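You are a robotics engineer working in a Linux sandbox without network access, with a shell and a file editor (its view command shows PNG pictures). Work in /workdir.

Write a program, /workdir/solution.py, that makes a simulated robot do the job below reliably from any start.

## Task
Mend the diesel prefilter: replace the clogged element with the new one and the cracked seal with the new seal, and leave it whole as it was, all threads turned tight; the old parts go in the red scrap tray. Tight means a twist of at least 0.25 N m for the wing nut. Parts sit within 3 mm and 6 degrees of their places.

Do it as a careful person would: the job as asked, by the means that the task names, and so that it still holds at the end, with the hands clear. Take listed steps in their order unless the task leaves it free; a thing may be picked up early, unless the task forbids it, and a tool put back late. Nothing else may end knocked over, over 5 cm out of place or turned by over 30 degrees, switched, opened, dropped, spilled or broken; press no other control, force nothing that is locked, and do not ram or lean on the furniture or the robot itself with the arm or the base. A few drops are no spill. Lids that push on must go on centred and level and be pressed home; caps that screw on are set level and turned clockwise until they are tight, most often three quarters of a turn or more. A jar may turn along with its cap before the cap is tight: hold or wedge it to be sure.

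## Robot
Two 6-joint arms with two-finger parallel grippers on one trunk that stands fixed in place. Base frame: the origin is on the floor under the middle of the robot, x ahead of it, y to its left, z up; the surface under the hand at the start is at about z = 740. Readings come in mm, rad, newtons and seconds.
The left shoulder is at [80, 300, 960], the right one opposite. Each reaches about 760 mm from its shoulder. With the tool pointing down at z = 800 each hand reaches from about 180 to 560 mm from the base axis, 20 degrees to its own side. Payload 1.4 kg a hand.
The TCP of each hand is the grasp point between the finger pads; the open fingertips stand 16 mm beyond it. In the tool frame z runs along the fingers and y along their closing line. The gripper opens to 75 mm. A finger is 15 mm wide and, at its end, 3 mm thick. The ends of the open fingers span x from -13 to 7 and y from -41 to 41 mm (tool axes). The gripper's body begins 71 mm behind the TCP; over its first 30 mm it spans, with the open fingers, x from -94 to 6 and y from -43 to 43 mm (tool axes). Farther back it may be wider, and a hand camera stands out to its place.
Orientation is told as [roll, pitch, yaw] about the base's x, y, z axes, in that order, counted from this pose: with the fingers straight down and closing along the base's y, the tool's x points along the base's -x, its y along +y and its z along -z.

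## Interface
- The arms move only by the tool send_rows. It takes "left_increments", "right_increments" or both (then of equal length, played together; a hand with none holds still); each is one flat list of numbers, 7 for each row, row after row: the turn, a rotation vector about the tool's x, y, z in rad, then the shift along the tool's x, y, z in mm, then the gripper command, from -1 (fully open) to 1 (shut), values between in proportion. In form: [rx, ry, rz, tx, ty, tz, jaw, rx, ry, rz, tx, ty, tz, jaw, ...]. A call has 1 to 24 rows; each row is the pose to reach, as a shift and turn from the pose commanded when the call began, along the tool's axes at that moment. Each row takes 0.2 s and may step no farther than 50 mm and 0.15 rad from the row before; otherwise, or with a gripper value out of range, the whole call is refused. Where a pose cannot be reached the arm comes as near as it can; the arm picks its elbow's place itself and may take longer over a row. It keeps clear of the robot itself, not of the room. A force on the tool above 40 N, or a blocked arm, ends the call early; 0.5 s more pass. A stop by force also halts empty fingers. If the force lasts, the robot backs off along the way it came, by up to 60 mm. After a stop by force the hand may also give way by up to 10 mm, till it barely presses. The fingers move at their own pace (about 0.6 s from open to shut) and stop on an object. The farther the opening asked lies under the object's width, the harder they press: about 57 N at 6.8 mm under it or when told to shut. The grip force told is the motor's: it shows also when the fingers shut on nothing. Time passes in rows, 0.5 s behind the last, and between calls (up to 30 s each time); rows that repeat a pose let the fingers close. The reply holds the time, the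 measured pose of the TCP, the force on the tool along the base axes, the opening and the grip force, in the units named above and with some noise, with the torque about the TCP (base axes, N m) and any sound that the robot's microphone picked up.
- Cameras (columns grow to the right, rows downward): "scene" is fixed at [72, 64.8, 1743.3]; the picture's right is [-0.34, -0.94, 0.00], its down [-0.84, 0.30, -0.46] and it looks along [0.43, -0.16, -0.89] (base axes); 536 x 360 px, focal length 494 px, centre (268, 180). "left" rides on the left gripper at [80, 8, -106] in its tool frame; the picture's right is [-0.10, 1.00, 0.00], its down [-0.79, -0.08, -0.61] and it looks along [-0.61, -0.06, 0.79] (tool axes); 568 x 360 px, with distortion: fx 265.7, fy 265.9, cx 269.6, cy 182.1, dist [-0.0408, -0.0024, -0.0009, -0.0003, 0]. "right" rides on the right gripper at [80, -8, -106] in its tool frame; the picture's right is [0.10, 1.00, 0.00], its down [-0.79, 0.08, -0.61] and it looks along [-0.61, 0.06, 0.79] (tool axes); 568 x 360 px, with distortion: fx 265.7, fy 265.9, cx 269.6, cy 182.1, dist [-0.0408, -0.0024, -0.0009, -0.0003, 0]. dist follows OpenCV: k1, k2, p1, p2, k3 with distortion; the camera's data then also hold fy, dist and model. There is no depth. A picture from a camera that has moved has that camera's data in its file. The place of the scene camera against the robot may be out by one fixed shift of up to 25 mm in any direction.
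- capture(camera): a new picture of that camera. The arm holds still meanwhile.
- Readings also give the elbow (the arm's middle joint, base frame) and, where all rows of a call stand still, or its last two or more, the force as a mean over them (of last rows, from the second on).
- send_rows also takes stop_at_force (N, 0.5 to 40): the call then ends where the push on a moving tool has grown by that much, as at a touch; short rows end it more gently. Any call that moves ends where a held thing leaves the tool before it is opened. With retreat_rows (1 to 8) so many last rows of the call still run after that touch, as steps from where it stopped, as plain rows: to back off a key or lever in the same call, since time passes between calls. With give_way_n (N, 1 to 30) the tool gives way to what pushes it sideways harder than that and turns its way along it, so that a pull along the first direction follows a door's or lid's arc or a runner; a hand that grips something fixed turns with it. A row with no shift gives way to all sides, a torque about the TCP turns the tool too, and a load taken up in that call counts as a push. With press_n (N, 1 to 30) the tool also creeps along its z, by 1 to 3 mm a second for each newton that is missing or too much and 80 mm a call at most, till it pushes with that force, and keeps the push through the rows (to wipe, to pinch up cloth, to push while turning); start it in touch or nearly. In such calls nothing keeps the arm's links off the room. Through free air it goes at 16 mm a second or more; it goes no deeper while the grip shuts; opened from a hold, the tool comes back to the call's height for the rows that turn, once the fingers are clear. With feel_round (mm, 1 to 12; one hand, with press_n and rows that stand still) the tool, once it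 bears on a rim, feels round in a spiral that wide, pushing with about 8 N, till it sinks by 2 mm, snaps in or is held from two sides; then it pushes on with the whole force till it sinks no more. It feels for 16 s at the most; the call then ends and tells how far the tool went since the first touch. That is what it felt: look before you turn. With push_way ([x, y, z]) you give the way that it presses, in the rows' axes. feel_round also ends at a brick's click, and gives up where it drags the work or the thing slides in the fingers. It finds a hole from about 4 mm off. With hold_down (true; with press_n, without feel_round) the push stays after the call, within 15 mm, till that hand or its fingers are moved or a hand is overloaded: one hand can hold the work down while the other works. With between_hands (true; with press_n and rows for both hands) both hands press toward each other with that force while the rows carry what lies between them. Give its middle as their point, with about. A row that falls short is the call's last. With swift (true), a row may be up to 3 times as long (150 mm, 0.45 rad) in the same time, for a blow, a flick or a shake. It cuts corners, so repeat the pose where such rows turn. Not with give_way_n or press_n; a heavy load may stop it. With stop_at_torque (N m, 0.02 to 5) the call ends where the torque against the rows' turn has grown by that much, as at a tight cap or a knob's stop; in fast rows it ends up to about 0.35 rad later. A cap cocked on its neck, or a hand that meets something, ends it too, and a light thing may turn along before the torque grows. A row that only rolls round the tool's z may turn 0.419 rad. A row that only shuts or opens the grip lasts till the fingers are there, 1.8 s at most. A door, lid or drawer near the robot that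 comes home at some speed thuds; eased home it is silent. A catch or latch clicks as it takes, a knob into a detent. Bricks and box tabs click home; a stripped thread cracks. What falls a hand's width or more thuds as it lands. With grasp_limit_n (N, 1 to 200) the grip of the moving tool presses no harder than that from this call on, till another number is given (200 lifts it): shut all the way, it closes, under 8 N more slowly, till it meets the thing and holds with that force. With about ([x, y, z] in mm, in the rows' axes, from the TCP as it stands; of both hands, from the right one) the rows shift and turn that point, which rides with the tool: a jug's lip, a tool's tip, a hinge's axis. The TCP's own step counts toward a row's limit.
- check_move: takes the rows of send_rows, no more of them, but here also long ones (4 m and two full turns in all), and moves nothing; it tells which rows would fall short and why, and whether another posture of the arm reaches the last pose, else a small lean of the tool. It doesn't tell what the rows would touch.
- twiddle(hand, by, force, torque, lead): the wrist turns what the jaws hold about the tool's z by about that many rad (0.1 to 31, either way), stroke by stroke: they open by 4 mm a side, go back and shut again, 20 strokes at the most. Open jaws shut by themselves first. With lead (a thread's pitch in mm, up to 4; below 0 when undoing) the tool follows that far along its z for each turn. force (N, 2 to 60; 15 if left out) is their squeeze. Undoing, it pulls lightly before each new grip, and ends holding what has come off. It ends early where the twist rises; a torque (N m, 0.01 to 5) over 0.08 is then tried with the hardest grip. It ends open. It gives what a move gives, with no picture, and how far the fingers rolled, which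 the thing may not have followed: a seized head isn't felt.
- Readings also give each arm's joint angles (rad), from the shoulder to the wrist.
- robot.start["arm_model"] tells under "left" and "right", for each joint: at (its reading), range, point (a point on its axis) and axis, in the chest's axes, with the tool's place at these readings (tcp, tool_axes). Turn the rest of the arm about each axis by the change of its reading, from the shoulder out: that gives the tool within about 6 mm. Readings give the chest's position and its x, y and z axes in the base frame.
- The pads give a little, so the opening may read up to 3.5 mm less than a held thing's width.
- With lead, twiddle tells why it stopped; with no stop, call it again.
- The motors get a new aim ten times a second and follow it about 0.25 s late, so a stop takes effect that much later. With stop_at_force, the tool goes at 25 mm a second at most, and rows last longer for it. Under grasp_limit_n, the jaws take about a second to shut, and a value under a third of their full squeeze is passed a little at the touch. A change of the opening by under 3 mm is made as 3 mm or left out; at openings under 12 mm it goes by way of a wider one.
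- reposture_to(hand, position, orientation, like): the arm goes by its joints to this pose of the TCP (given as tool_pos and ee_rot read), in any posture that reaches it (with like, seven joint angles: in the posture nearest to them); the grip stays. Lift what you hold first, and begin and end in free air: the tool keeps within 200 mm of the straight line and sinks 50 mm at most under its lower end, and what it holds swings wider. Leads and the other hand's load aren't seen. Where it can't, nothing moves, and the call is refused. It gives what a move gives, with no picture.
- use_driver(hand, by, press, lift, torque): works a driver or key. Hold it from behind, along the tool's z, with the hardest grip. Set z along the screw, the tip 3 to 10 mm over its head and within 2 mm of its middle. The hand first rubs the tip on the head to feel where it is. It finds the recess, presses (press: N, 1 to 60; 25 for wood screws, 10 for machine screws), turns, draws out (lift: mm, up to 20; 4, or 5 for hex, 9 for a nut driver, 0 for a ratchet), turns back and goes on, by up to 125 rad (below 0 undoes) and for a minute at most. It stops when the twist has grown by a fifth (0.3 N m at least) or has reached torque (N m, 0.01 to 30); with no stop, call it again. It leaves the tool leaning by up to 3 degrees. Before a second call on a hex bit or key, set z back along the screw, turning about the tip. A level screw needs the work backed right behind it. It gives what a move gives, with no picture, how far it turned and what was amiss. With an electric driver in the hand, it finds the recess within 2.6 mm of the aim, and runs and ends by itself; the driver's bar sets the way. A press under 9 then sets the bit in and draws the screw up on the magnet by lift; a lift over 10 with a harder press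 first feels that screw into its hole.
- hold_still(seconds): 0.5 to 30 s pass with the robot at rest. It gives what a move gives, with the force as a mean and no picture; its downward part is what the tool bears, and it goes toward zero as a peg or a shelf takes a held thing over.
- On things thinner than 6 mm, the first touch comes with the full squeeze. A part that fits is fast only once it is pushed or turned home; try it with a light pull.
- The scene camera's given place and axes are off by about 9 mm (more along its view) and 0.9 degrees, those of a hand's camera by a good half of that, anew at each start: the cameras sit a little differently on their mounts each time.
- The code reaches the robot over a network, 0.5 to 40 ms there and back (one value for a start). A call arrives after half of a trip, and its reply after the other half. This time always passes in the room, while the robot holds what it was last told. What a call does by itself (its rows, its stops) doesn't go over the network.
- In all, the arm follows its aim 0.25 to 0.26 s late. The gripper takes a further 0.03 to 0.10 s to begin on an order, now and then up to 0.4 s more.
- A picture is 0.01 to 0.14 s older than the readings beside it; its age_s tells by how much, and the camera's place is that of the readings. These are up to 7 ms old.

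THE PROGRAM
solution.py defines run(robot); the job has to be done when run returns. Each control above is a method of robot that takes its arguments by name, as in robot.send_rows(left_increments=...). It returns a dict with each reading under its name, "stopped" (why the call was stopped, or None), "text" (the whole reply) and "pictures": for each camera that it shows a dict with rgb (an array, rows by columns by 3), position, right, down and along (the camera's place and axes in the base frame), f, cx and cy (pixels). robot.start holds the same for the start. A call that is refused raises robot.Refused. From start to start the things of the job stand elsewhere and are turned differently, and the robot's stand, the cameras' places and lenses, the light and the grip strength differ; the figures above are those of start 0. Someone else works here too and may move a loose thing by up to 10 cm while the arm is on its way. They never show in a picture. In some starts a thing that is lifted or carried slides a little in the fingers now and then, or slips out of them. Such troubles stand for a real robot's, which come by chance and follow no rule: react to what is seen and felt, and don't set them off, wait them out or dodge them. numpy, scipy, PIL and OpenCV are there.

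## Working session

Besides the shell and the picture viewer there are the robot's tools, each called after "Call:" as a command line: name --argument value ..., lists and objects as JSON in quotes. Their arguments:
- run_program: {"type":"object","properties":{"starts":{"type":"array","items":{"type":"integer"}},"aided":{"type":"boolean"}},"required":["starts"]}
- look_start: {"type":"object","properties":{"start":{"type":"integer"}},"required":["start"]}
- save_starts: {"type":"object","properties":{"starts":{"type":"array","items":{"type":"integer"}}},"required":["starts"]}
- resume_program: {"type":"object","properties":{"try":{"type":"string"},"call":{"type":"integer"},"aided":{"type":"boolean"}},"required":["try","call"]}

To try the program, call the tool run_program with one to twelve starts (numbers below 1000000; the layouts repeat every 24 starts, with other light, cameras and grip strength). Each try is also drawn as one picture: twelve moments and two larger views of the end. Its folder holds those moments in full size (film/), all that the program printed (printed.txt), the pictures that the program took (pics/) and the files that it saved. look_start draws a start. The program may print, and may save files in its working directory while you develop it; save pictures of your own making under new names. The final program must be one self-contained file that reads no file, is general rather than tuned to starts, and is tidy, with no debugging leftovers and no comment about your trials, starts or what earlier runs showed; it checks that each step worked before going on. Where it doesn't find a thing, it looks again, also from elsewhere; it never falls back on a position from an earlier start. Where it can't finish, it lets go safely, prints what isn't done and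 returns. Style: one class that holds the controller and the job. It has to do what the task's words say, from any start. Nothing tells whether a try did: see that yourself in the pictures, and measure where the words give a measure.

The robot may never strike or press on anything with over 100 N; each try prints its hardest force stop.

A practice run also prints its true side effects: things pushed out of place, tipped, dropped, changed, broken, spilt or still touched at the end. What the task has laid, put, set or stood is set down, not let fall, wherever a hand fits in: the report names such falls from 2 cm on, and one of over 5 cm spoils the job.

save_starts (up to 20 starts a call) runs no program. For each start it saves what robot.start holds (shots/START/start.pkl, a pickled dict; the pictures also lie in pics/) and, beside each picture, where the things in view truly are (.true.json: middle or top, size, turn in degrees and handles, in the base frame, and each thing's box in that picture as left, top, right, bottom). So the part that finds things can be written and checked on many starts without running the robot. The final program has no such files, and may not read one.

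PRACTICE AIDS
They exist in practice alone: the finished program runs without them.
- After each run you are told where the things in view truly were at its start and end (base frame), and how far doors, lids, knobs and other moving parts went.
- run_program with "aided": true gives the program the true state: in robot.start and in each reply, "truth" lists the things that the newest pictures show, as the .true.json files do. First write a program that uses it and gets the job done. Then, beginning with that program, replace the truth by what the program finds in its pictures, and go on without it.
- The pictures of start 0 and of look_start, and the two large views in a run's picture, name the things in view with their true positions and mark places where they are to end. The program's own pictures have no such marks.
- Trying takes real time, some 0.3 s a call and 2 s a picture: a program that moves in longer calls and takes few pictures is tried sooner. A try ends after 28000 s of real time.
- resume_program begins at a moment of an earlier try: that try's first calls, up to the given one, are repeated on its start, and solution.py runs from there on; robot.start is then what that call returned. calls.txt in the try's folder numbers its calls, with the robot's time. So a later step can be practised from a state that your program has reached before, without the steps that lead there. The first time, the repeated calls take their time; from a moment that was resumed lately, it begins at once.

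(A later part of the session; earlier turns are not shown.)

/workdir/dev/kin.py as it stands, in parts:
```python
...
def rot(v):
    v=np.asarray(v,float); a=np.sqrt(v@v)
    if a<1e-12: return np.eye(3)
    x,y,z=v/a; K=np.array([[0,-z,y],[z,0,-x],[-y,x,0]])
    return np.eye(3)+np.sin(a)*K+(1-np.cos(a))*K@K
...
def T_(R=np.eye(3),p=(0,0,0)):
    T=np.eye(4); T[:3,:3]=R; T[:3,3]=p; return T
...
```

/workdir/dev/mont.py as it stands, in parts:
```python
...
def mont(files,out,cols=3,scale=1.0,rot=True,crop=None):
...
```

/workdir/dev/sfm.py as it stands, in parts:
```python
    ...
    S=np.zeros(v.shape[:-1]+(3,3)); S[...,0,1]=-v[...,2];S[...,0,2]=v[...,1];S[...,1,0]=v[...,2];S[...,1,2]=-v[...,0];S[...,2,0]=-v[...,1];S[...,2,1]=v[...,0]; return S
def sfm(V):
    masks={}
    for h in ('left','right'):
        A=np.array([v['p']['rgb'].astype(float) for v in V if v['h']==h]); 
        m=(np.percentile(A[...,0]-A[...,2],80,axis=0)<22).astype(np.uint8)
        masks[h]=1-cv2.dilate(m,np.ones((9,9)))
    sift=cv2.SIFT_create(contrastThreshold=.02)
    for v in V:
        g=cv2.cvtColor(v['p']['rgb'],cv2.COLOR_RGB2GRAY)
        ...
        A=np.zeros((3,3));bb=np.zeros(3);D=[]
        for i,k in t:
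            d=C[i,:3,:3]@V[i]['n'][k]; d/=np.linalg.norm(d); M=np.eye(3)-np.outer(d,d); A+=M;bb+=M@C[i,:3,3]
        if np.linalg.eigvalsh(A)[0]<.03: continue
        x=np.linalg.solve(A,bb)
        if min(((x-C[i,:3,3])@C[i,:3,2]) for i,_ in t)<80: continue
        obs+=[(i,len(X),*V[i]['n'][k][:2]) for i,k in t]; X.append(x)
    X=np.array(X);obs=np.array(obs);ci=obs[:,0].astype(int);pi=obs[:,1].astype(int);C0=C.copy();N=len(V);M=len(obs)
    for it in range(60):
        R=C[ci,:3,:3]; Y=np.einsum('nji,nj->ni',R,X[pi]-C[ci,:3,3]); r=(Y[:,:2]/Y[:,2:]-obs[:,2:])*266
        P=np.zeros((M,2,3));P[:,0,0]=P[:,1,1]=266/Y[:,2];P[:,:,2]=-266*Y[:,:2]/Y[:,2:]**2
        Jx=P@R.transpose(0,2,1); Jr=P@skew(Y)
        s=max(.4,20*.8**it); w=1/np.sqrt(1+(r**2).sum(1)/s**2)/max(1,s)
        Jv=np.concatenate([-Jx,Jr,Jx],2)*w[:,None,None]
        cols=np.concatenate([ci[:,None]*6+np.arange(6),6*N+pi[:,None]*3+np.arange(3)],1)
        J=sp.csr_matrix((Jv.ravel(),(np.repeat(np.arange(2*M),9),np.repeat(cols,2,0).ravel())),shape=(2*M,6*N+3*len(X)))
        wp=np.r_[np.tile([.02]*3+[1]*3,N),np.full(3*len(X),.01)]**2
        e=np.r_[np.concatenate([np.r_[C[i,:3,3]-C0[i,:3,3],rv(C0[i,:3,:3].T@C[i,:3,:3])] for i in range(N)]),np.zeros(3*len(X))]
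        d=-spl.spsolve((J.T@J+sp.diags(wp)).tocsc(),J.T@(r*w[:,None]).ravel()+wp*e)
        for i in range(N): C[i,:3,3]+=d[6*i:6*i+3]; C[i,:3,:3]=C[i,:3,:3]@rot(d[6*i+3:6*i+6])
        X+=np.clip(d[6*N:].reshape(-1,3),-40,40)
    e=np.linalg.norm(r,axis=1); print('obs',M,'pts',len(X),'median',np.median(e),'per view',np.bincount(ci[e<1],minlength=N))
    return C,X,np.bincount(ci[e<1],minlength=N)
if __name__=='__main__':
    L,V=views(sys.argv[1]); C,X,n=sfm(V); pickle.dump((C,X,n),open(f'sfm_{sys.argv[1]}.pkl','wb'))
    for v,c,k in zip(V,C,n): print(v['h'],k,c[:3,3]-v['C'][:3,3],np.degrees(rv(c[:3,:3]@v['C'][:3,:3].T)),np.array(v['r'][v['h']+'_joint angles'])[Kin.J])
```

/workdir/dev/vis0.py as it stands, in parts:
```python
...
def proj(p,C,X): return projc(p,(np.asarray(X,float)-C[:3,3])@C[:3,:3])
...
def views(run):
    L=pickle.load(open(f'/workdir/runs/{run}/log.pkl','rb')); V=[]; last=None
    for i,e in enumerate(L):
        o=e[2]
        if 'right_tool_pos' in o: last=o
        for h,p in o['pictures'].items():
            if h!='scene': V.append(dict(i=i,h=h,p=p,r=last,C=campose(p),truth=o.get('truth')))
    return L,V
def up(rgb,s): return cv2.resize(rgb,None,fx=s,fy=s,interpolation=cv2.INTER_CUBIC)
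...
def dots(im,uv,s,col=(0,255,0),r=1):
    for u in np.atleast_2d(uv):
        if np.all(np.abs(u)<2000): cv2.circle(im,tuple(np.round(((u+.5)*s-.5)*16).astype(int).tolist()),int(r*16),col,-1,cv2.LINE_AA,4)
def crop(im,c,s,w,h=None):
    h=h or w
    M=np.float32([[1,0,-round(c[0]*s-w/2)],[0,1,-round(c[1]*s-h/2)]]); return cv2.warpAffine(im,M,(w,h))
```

View /tmp/m.png

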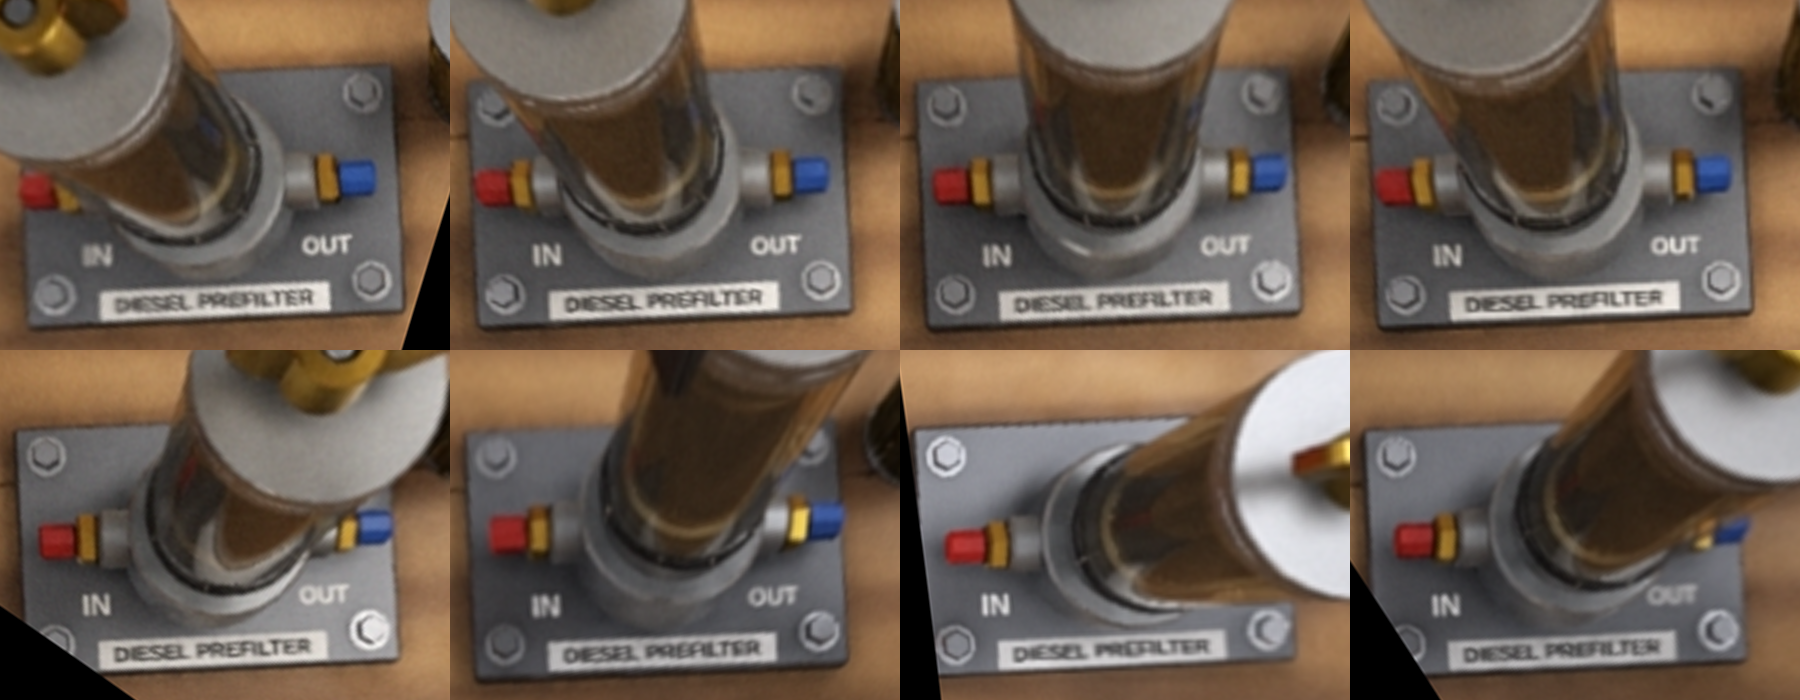

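```bash
cd /workdir/dev; python3 -c "
from vis0 import *
L,V=views('004_start1'); L0,V0=views('003_start0')
a=V[4]['p']['rgb']; b=V[28]['p']['rgb']; c=V0[-2]['p']['rgb']; d=V0[-1]['p']['rgb']
F=np.array([400,-50,800.])
ims=[crop(up(a,5),proj(V[4]['p'],V[4]['C'],F)+[8,0],5,900),crop(up(b,5),proj(V[28]['p'],V[28]['C'],F),5,900),crop(up(c,3.5),[275,170],3.5,900),crop(up(d,3.5),[275,180],3.5,900)]
mont(ims,'/tmp/m.png',2,rot=True)
"
```

```text
(no output)
```

View /tmp/m.png

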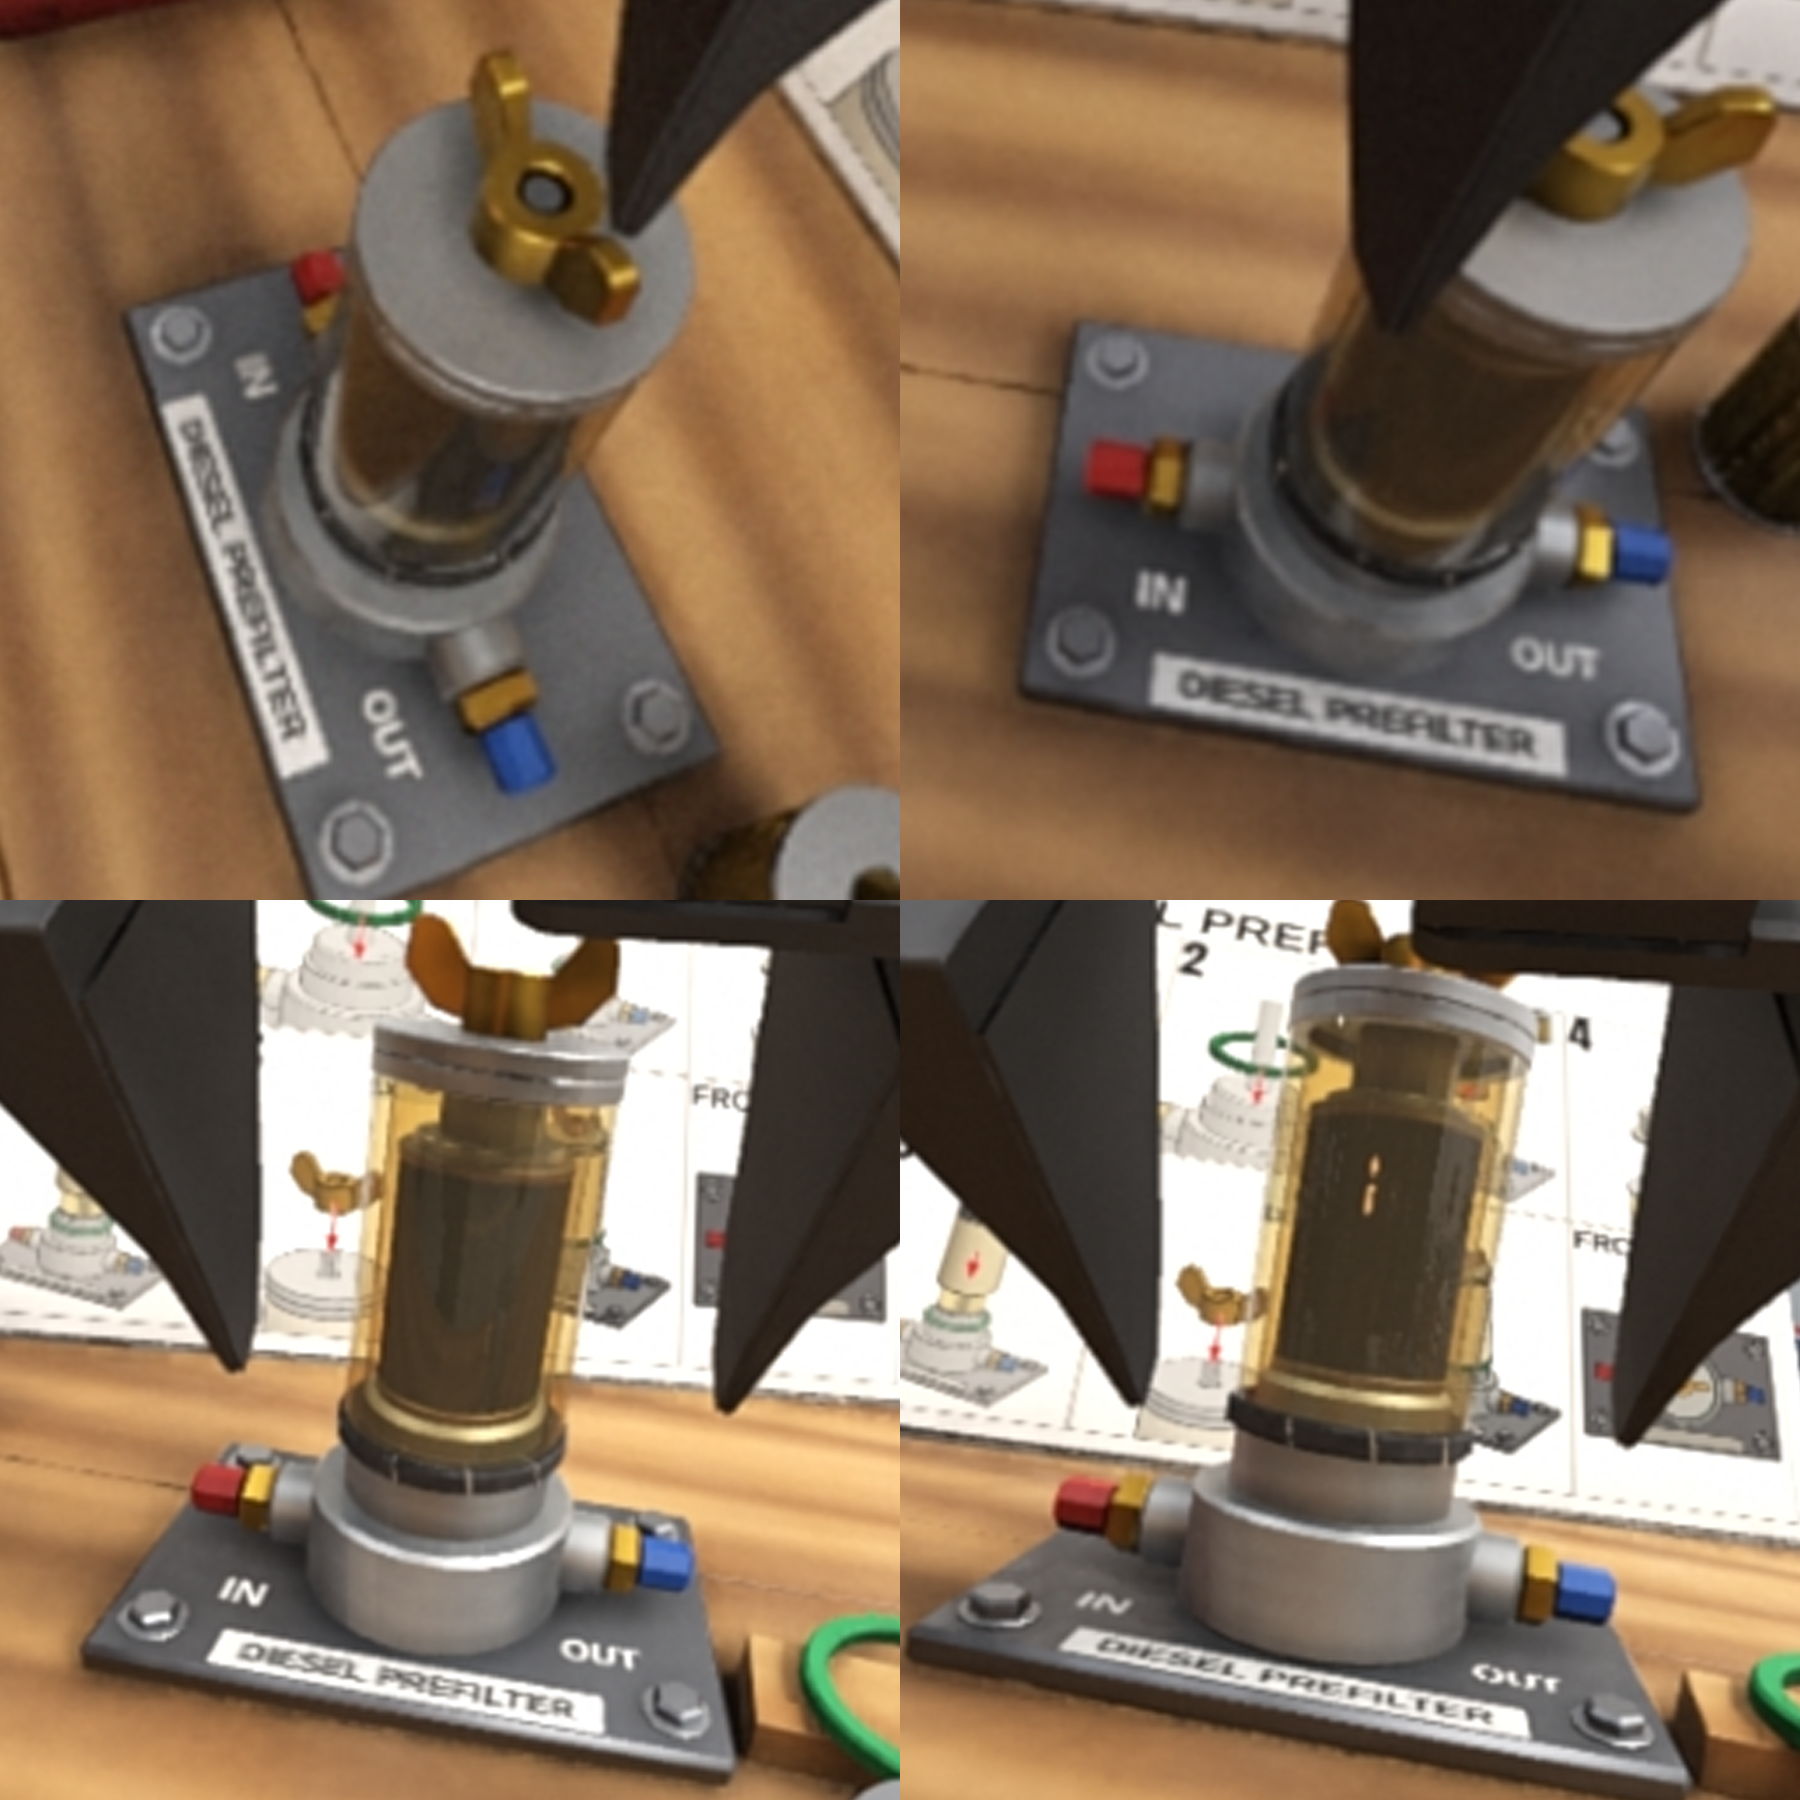

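```bash
cd /workdir/dev; cat > geo.py <<'EOF'
from vis0 import *
from scipy.optimize import least_squares
LUM=np.array([.33,.34,.33]); WOOD=np.array([.7,0,-1.]); ANY=np.zeros(3)
def E(P,T,w,tag): return [np.asarray(P,float),np.broadcast_to(T,np.shape(P)).astype(float),np.tile(w,(len(P),1)),np.array([tag]*len(P))]
def line(a,b,n,w,tag,m=.06):
    a=np.array(a,float);b=np.array(b,float); return E(a+np.linspace(m,1-m,n)[:,None]*(b-a),(b-a)/np.linalg.norm(b-a),w,tag)
def ring(c,r,n,w,tag):
    a=np.arange(n)*2*np.pi/n; u=np.c_[np.cos(a),np.sin(a),0*a]; return E(np.array(c)+r*u,np.c_[-u[:,1],u[:,0],0*a],w,tag)
def sides(c,r,z0,z1,eye,n,w,tag):
    d=eye[:2]-c[:2]; a=np.arctan2(d[1],d[0]); b=np.arccos(min(1,r/np.hypot(*d))); out=[]
    for s in (1,-1):
        x,y=c[0]+r*np.cos(a+s*b),c[1]+r*np.sin(a+s*b)
        out.append(line([x,y,z0],[x,y,z1],n,w,tag) if s>0 else line([x,y,z1],[x,y,z0],n,w,tag))
    return cat(out)
def box(x0,x1,y0,y1,z0,z1,eye,n,w,tag):
    K=[(x0,y0),(x1,y0),(x1,y1),(x0,y1)]; out=[]
    for a,b in zip(K,K[1:]+K[:1]):
        z=z0 if (b[1]-a[1])*(eye[0]-a[0])-(b[0]-a[0])*(eye[1]-a[1])>0 else z1
        out.append(line([*a,z],[*b,z],n[a[0]==b[0]],w,tag))
    return cat(out)
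def cat(l): return [np.concatenate(x) for x in zip(*l)]
def hidden(P,eye,c,r,z0,z1):
    d=eye-P; dz=np.where(np.abs(d[:,2])<1e-6,1e-6,d[:,2]); ta=(z0-P[:,2])/dz; tb=(z1-P[:,2])/dz
    lo=np.maximum(np.minimum(ta,tb),0); hi=np.minimum(np.maximum(ta,tb),1); o=P[:,:2]-c[:2]
    t=np.clip(-(o*d[:,:2]).sum(1)/(d[:,:2]**2).sum(1),lo,hi)
    return (lo<hi)&(np.linalg.norm(o+t[:,None]*d[:,:2],axis=1)<r)
def find(v,C,e,R):
    P,T,W,_=e; p=v['p']
    if 'im' not in v: v['im']=cv2.GaussianBlur(p['rgb'].astype(np.float32),(0,0),.6)
    uv=proj(p,C,P); t=proj(p,C,P+.1*T)-uv; t/=np.linalg.norm(t,axis=1)[:,None]+1e-12; n=np.c_[-t[:,1],t[:,0]]
    s=np.arange(-R-1,R+1.01,.25)
    g=(uv[:,None]+s[None,:,None]*n[:,None]).astype(np.float32)
    pr=sum(cv2.remap(v['im'],np.clip(g+(k*t[:,None]),-999,999).astype(np.float32),None,cv2.INTER_LINEAR,borderMode=cv2.BORDER_REPLICATE) for k in (-1,0,1))/3
    d=(pr[:,6:]-pr[:,:-6])/1.5; s=s[3:-3]
    m=np.linalg.norm(d,axis=2)/1.73
    lg=np.log(pr+10); dl=lg[:,6:]-lg[:,:-6]
    sg=(dl*np.where(W[:,1:2]==0,np.sign(W),W)[:,None]).sum(2); 
    sc=np.where((sg>0)|(np.abs(W).sum(1)==0)[:,None],m,0)
    pk=np.zeros_like(m,bool); pk[:,1:-1]=(m[:,1:-1]>=m[:,2:])&(m[:,1:-1]>=m[:,:-2])
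    sc=sc*pk*np.exp(-.5*(s/R)**2); k=np.clip(sc.argmax(1),1,len(s)-2); i=np.arange(len(k))
    a,b,c=m[i,k-1],m[i,k],m[i,k+1]; off=s[k]+.25*np.clip(.5*(a-c)/(a-2*b+c-1e-9),-1,1)
    ok=(sc[i,k]>3)&(uv[:,0]>3)&(uv[:,0]<564)&(uv[:,1]>3)&(uv[:,1]<356)&((P-C[:3,3])@C[:3,2]>np.linalg.norm(P-C[:3,3],axis=1)*.5)
    if 'free' in v: ok&=v['free'][np.clip(uv[:,1],0,359).astype(int),np.clip(uv[:,0],0,567).astype(int)]>0
    return uv+off[:,None]*n,n,ok,b
def freemask(V):
    for h in ('left','right'):
        W=[v for v in V if v['h']==h]
        if not W: continue
        A=np.array([v['p']['rgb'].astype(float) for v in W]); m=(np.percentile(A[...,0]-A[...,2],80,axis=0)<22).astype(np.uint8); m[:110]=0
        for v in W: v['free']=1-cv2.dilate(m,np.ones((9,9)))
def fitgeo(V,g,model,cam,Rs=(5,3,2,1.5,1.5),fixed=()):
    names=[k for k in g if k not in fixed]
    for R in Rs:
        obs=[]
        for v in V:
            C=cam(g,v); e,vis=model(g,C[:3,3],v); m,n,ok,_=find(v,C,e,R); obs.append((m,n,ok&vis,C[:3,3].copy()))
        def res(x,tags=False):
            G={**g,**dict(zip(names,x))}; out=[];tg=[]
            for v,(m,n,ok,eye) in zip(V,obs):
                e,_=model(G,eye,v); out.append(((proj(v['p'],cam(G,v),e[0][ok])-m[ok])*n[ok]).sum(1)); tg.append(e[3][ok])
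            return (np.concatenate(out),np.concatenate(tg)) if tags else np.concatenate(out)
        x=np.array([g[k] for k in names],float); r=res(x); J=np.array([(res(x+.01*d)-r)/.01 for d in np.eye(len(x))]).T; d=0*x
        for i in range(10):
            w=1/(1+((r+J@d)/(R/4))**2); d=-np.linalg.solve(J.T@(J*w[:,None])+.1*np.eye(len(x)),J.T@(r*w))
        g={**g,**dict(zip(names,x+d))}
    r,tg=res(x+d,True)
    print({k:round(float(a),2) for k,a in g.items()})
    for t in np.unique(tg): print(t,(tg==t).sum(),'med %.2f mad %.2f'%(np.median(r[tg==t]),1.48*np.median(np.abs(r[tg==t]))),end=' | ')
    print()
    return g
def showgeo(V,g,model,cam,centre,s=3,w=600,cols=3):
    ims=[]
    for v in V:
        C=cam(g,v); e,vis=model(g,C[:3,3],v); im=up(v['p']['rgb'],s); dots(im,proj(v['p'],C,e[0][vis]),s); ims.append(crop(im,proj(v['p'],C,centre),s,w))
    mont(ims,'/tmp/m.png',cols,rot=True)
EOF
cat > geo1.py <<'EOF'
from geo import *
L,V=views('004_start1'); C,X,n=pickle.load(open('sfm_004_start1.pkl','rb')); freemask(V)
for v,c,k in zip(V,C,n): v['T']=c; v['k']=k
V=[v for v in V if v['k']>80]
def cam(g,v):
    G=rot(np.array([g['rx'],g['ry'],g['rz']])/57.3); return T_(G@v['T'][:3,:3],(1+g['s']/100)*G@(v['T'][:3,3]-[400,-50,740])+[g['x'],g['y'],g['z']])
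def model(g,eye,v):
    O=np.zeros(3); el=np.array([g['ex'],g['ey'],60.])
    l=[box(-g['px'],g['px'],-g['py'],g['py'],0,g['pz'],eye,(20,30),WOOD,'plate'),box(g['l0'],g['l1'],-g['ly'],g['ly'],g['lz'],g['lz'],eye,(4,20),-LUM,'label'),
       ring([0,0,148],g['cr'],40,ANY,'cap'),ring(el,g['er'],30,ANY,'el'),ring(el,g['eh'],16,LUM,'elhole'),ring([0,0,g['hz']],g['hr'],40,ANY,'head'),ring([0,0,g['sz']],g['sr'],12,-LUM,'stud'),
       ring([0,0,g['nz']],g['nh'],12,LUM,'nuthole')]
    l+=[ring([a*g['bx'],b*g['by'],g['bz']],g['br'],12,-LUM,'washer') for a in (1,-1) for b in (1,-1)]
    e=cat(l); P=e[0]
    vis=~(hidden(P,eye,O,30,50,147.9)&(P[:,2]<140))&~(hidden(P,eye,O,35,0,36)&(P[:,2]<20))&~(hidden(P,eye,el,22,0,59))
    for y in (40,55,66): vis&=~hidden(P,eye,np.array([0,y]),10,12,30)&~hidden(P,eye,np.array([0,-y]),10,12,30)
    return e,vis
g=dict(rx=-1.,ry=-.5,rz=-2.2,s=0,x=9,y=-4,z=3,px=50,py=75,pz=6,l0=-47,l1=-35,ly=46,lz=6,cr=28,er=20.5,eh=7,ex=42,ey=-108,hz=36,hr=33,sz=161,sr=3.5,nz=161,nh=4.5,bx=38,by=63,bz=7.5,br=8)
g=fitgeo(V,g,model,cam,(8,6,4,3),fixed=list(g)[7:])
g=fitgeo(V,g,model,cam,(3,2,2,1.5,1.5))
showgeo(V[::6][:6],g,model,cam,[0,0,70])
pickle.dump({v['i']:cam(g,v) for v in V},open('true4.pkl','wb'))
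EOF
time python3 geo1.py
```

```text
{'rx': -0.76, 'ry': -0.72, 'rz': -2.82, 's': -0.85, 'x': 7.48, 'y': -6.7, 'z': 3.3, 'px': 50.0, 'py': 75.0, 'pz': 6.0, 'l0': -47.0, 'l1': -35.0, 'ly': 46.0, 'lz': 6.0, 'cr': 28.0, 'er': 20.5, 'eh': 7.0, 'ex': 42.0, 'ey': -108.0, 'hz': 36.0, 'hr': 33.0, 'sz': 161.0, 'sr': 3.5, 'nz': 161.0, 'nh': 4.5, 'bx': 38.0, 'by': 63.0, 'bz': 7.5, 'br': 8.0}
cap 1222 med -0.22 mad 0.55 | el 625 med 0.03 mad 0.69 | elhole 341 med 0.76 mad 1.19 | head 787 med -0.32 mad 1.63 | label 1614 med 0.14 mad 0.87 | nuthole 326 med -0.42 mad 0.78 | plate 2373 med 0.64 mad 1.48 | stud 369 med 0.83 mad 1.26 | washer 1306 med -0.10 mad 0.77 | Traceback (most recent call last):
  File "/workdir/dev/geo1.py", line 19, in <module>
    g=fitgeo(V,g,model,cam,(3,2,2,1.5,1.5))
  File "/workdir/dev/geo.py", line 62, in fitgeo
    x=np.array([g[k] for k in names],float); r=res(x); J=np.array([(res(x+.01*d)-r)/.01 for d in np.eye(len(x))]).T; d=0*x
                                               ~~~^^^
  File "/workdir/dev/geo.py", line 60, in res
    e,_=model(G,eye,v); out.append(((proj(v['p'],cam(G,v),e[0][ok])-m[ok])*n[ok]).sum(1)); tg.append(e[3][ok])
        ~~~~~^^^^^^^^^
  File "/workdir/dev/geo1.py", line 9, in model
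    l=[box(-g['px'],g['px'],-g['py'],g['py'],0,g['pz'],eye,(20,30),WOOD,'plate'),box(g['l0'],g['l1'],-g['ly'],g['ly'],g['lz'],g['lz'],eye,(4,20),-LUM,'label'),
       ~~~^^^^^^^^^^^^^^^^^^^^^^^^^^^^^^^^^^^^^^^^^^^^^^^^^^^^^^^^^^^^^^^^^^^^^^
  File "/workdir/dev/geo.py", line 19, in box
    out.append(line([*a,z],[*b,z],n[a[0]==b[0]],w,tag))
                                  ~^^^^^^^^^^^^
TypeError: tuple indices must be integers or slices, not numpy.bool

real	0m3.172s
user	0m2.935s
sys	0m0.421s
```

View /tmp/m.png

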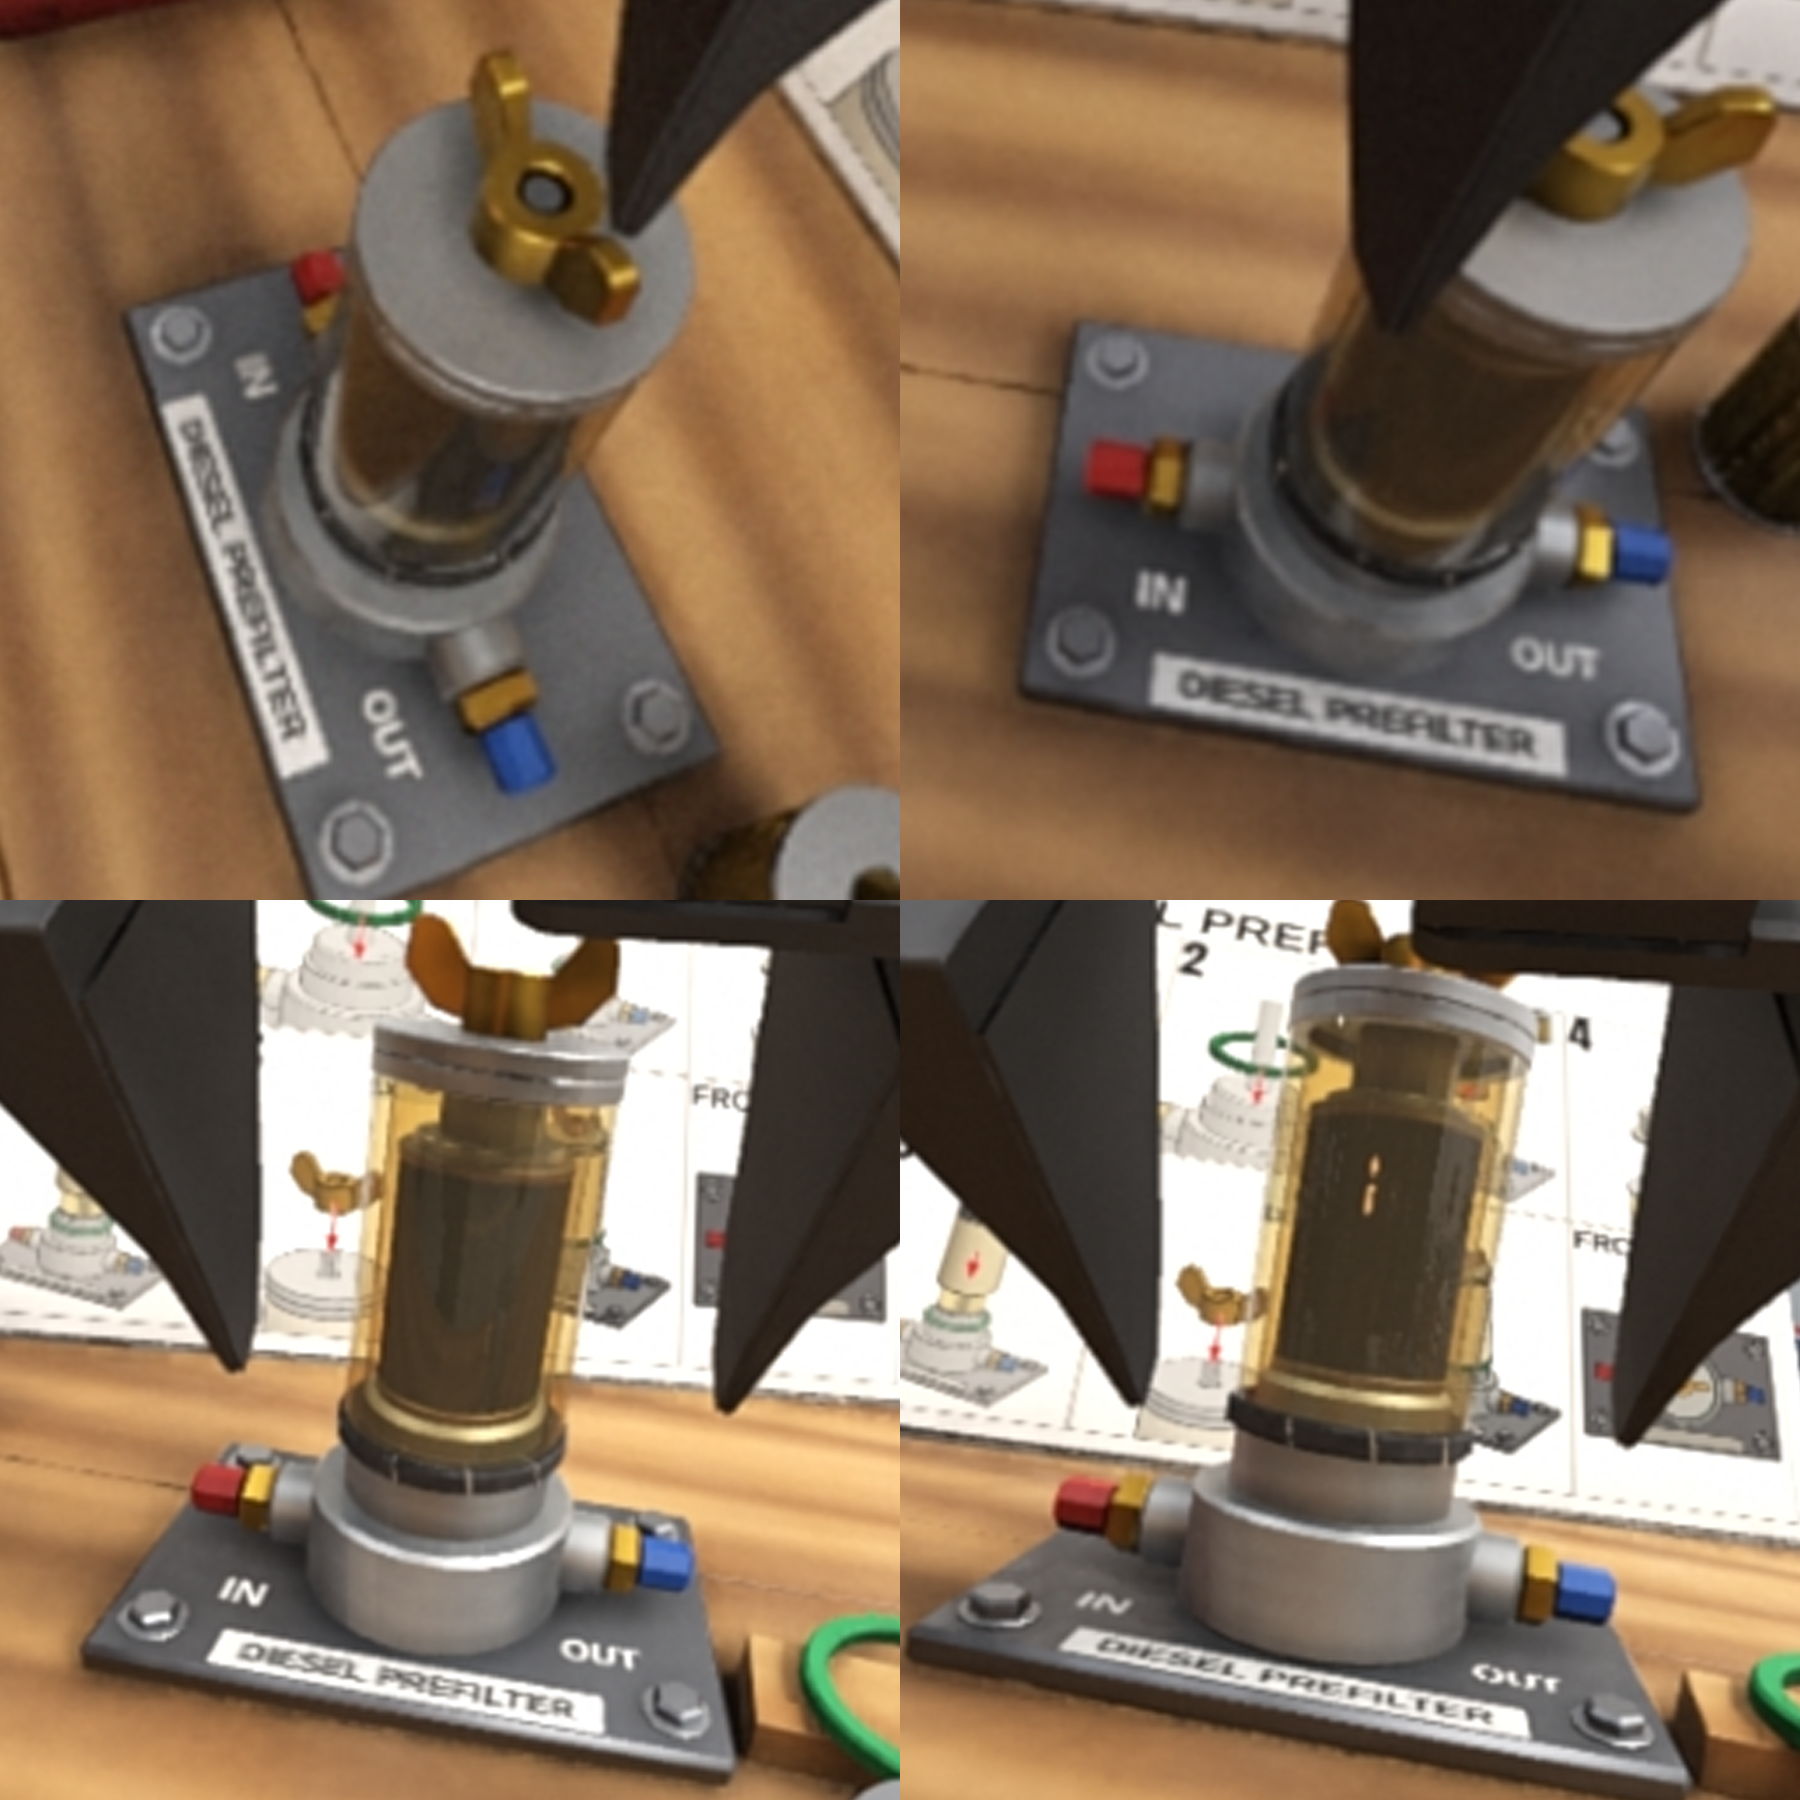

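```bash
cd /workdir/dev; sed -i 's/n\[a\[0\]==b\[0\]\]/n[int(a[0]==b[0])]/' geo.py; sed -i 's/showgeo(V\[::6\]\[:6\]/showgeo(V[::12][:3]/' geo1.py; rm /tmp/m.png; time python3 geo1.py
```

```text
{'rx': -0.76, 'ry': -0.72, 'rz': -2.82, 's': -0.85, 'x': 7.48, 'y': -6.7, 'z': 3.3, 'px': 50.0, 'py': 75.0, 'pz': 6.0, 'l0': -47.0, 'l1': -35.0, 'ly': 46.0, 'lz': 6.0, 'cr': 28.0, 'er': 20.5, 'eh': 7.0, 'ex': 42.0, 'ey': -108.0, 'hz': 36.0, 'hr': 33.0, 'sz': 161.0, 'sr': 3.5, 'nz': 161.0, 'nh': 4.5, 'bx': 38.0, 'by': 63.0, 'bz': 7.5, 'br': 8.0}
cap 1222 med -0.22 mad 0.55 | el 625 med 0.03 mad 0.69 | elhole 341 med 0.76 mad 1.19 | head 787 med -0.32 mad 1.63 | label 1614 med 0.14 mad 0.87 | nuthole 326 med -0.42 mad 0.78 | plate 2373 med 0.64 mad 1.48 | stud 369 med 0.83 mad 1.26 | washer 1306 med -0.10 mad 0.77 | 
{'rx': -0.85, 'ry': -0.45, 'rz': -2.76, 's': -3.35, 'x': 6.5, 'y': -6.76, 'z': 7.15, 'px': 47.57, 'py': 72.28, 'pz': 9.51, 'l0': -47.39, 'l1': -35.77, 'ly': 44.57, 'lz': 10.82, 'cr': 27.44, 'er': 20.16, 'eh': 6.16, 'ex': 42.55, 'ey': -107.48, 'hz': 35.45, 'hr': 33.13, 'sz': 160.73, 'sr': 2.66, 'nz': 161.58, 'nh': 4.55, 'bx': 36.49, 'by': 61.18, 'bz': 11.49, 'br': 7.87}
cap 1187 med -0.01 mad 0.42 | el 623 med -0.02 mad 0.34 | elhole 341 med 0.02 mad 0.34 | head 738 med 0.01 mad 0.50 | label 1634 med -0.01 mad 0.14 | nuthole 320 med -0.01 mad 0.33 | plate 2216 med 0.01 mad 0.59 | stud 366 med 0.00 mad 0.33 | washer 1298 med -0.02 mad 0.24 | 
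real	0m10.897s
user	0m11.264s
sys	0m0.392s
```

View /tmp/m.png

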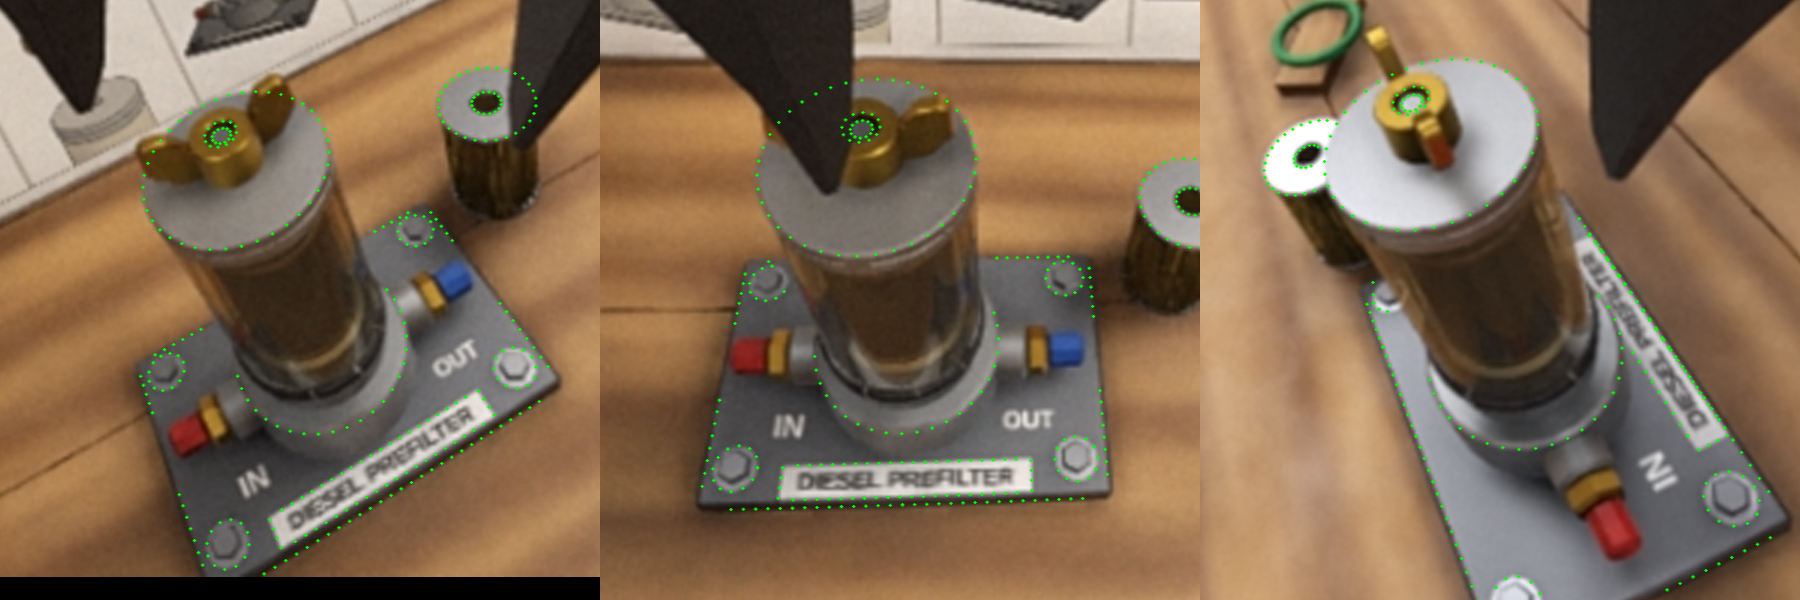

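```bash
cd /workdir/dev; python3 - <<'EOF'
s=open('sfm.py').read()
s=s.replace("    for it in range(60):\n","    I=np.zeros((2,5)); hi=np.array([v['h']=='left' for v in V]).astype(int)[ci]; u=obs[:,2:]; r2=(u**2).sum(1,keepdims=True)\n    JI=np.stack([u,np.tile([1.,0],(M,1)),np.tile([0,1.],(M,1)),u*r2,u*[0,1]],2)\n    for it in range(60):\n")
s=s.replace("r=(Y[:,:2]/Y[:,2:]-obs[:,2:])*266","r=(Y[:,:2]/Y[:,2:]-obs[:,2:])*266+np.einsum('nij,nj->ni',JI,I[hi])")
s=s.replace("[-Jx,Jr,Jx],2)","[-Jx,Jr,Jx,JI],2)").replace("6*N+pi[:,None]*3+np.arange(3)],1)","6*N+pi[:,None]*3+np.arange(3),6*N+3*len(X)+5*hi[:,None]+np.arange(5)],1)").replace("np.arange(2*M),9)","np.arange(2*M),14)").replace("6*N+3*len(X)))","6*N+3*len(X)+10))")
s=s.replace("np.full(3*len(X),.01)]","np.full(3*len(X),.01),np.full(10,.1 if it>20 and free else 1e3)]").replace("np.zeros(3*len(X))]","np.zeros(3*len(X)),I.ravel()]").replace("X+=np.clip(d[6*N:].reshape(-1,3),-40,40)","X+=np.clip(d[6*N:-10].reshape(-1,3),-40,40); I+=d[-10:].reshape(2,5)")
s=s.replace("    e=np.linalg.norm(r,axis=1);","    print('df dcx dcy dk1*f dfy',I)\n    e=np.linalg.norm(r,axis=1);").replace("def sfm(V):","def sfm(V,free=False):").replace("sfm(V); pickle.dump((C,X,n),open(f'sfm_{sys.argv[1]}.pkl','wb'))","sfm(V,len(sys.argv)>2); pickle.dump((C,X,n),open(f'sfm_{\"\".join(sys.argv[1:])}.pkl','wb'))")
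s=s[:s.rindex("    for v,c,k in zip")]
open('sfm.py','w').write(s)
EOF
python3 sfm.py 004_start1 f
```

```text
df dcx dcy dk1*f dfy [[ 4.09 -0.28  0.04  1.79  0.24]
 [ 3.95 -0.81  0.2   1.76  0.06]]
obs 6994 pts 1049 median 0.2935701348675154 per view [ 26   0 188  29 141 119 117 116 151 165  33 183 103 143 126 164  46  61 116 144  92  47 122 147 175 174  52 125 116 122 146 166 171 164 178  56 172  57 167 180 170  55
 128 174 158 144]
```

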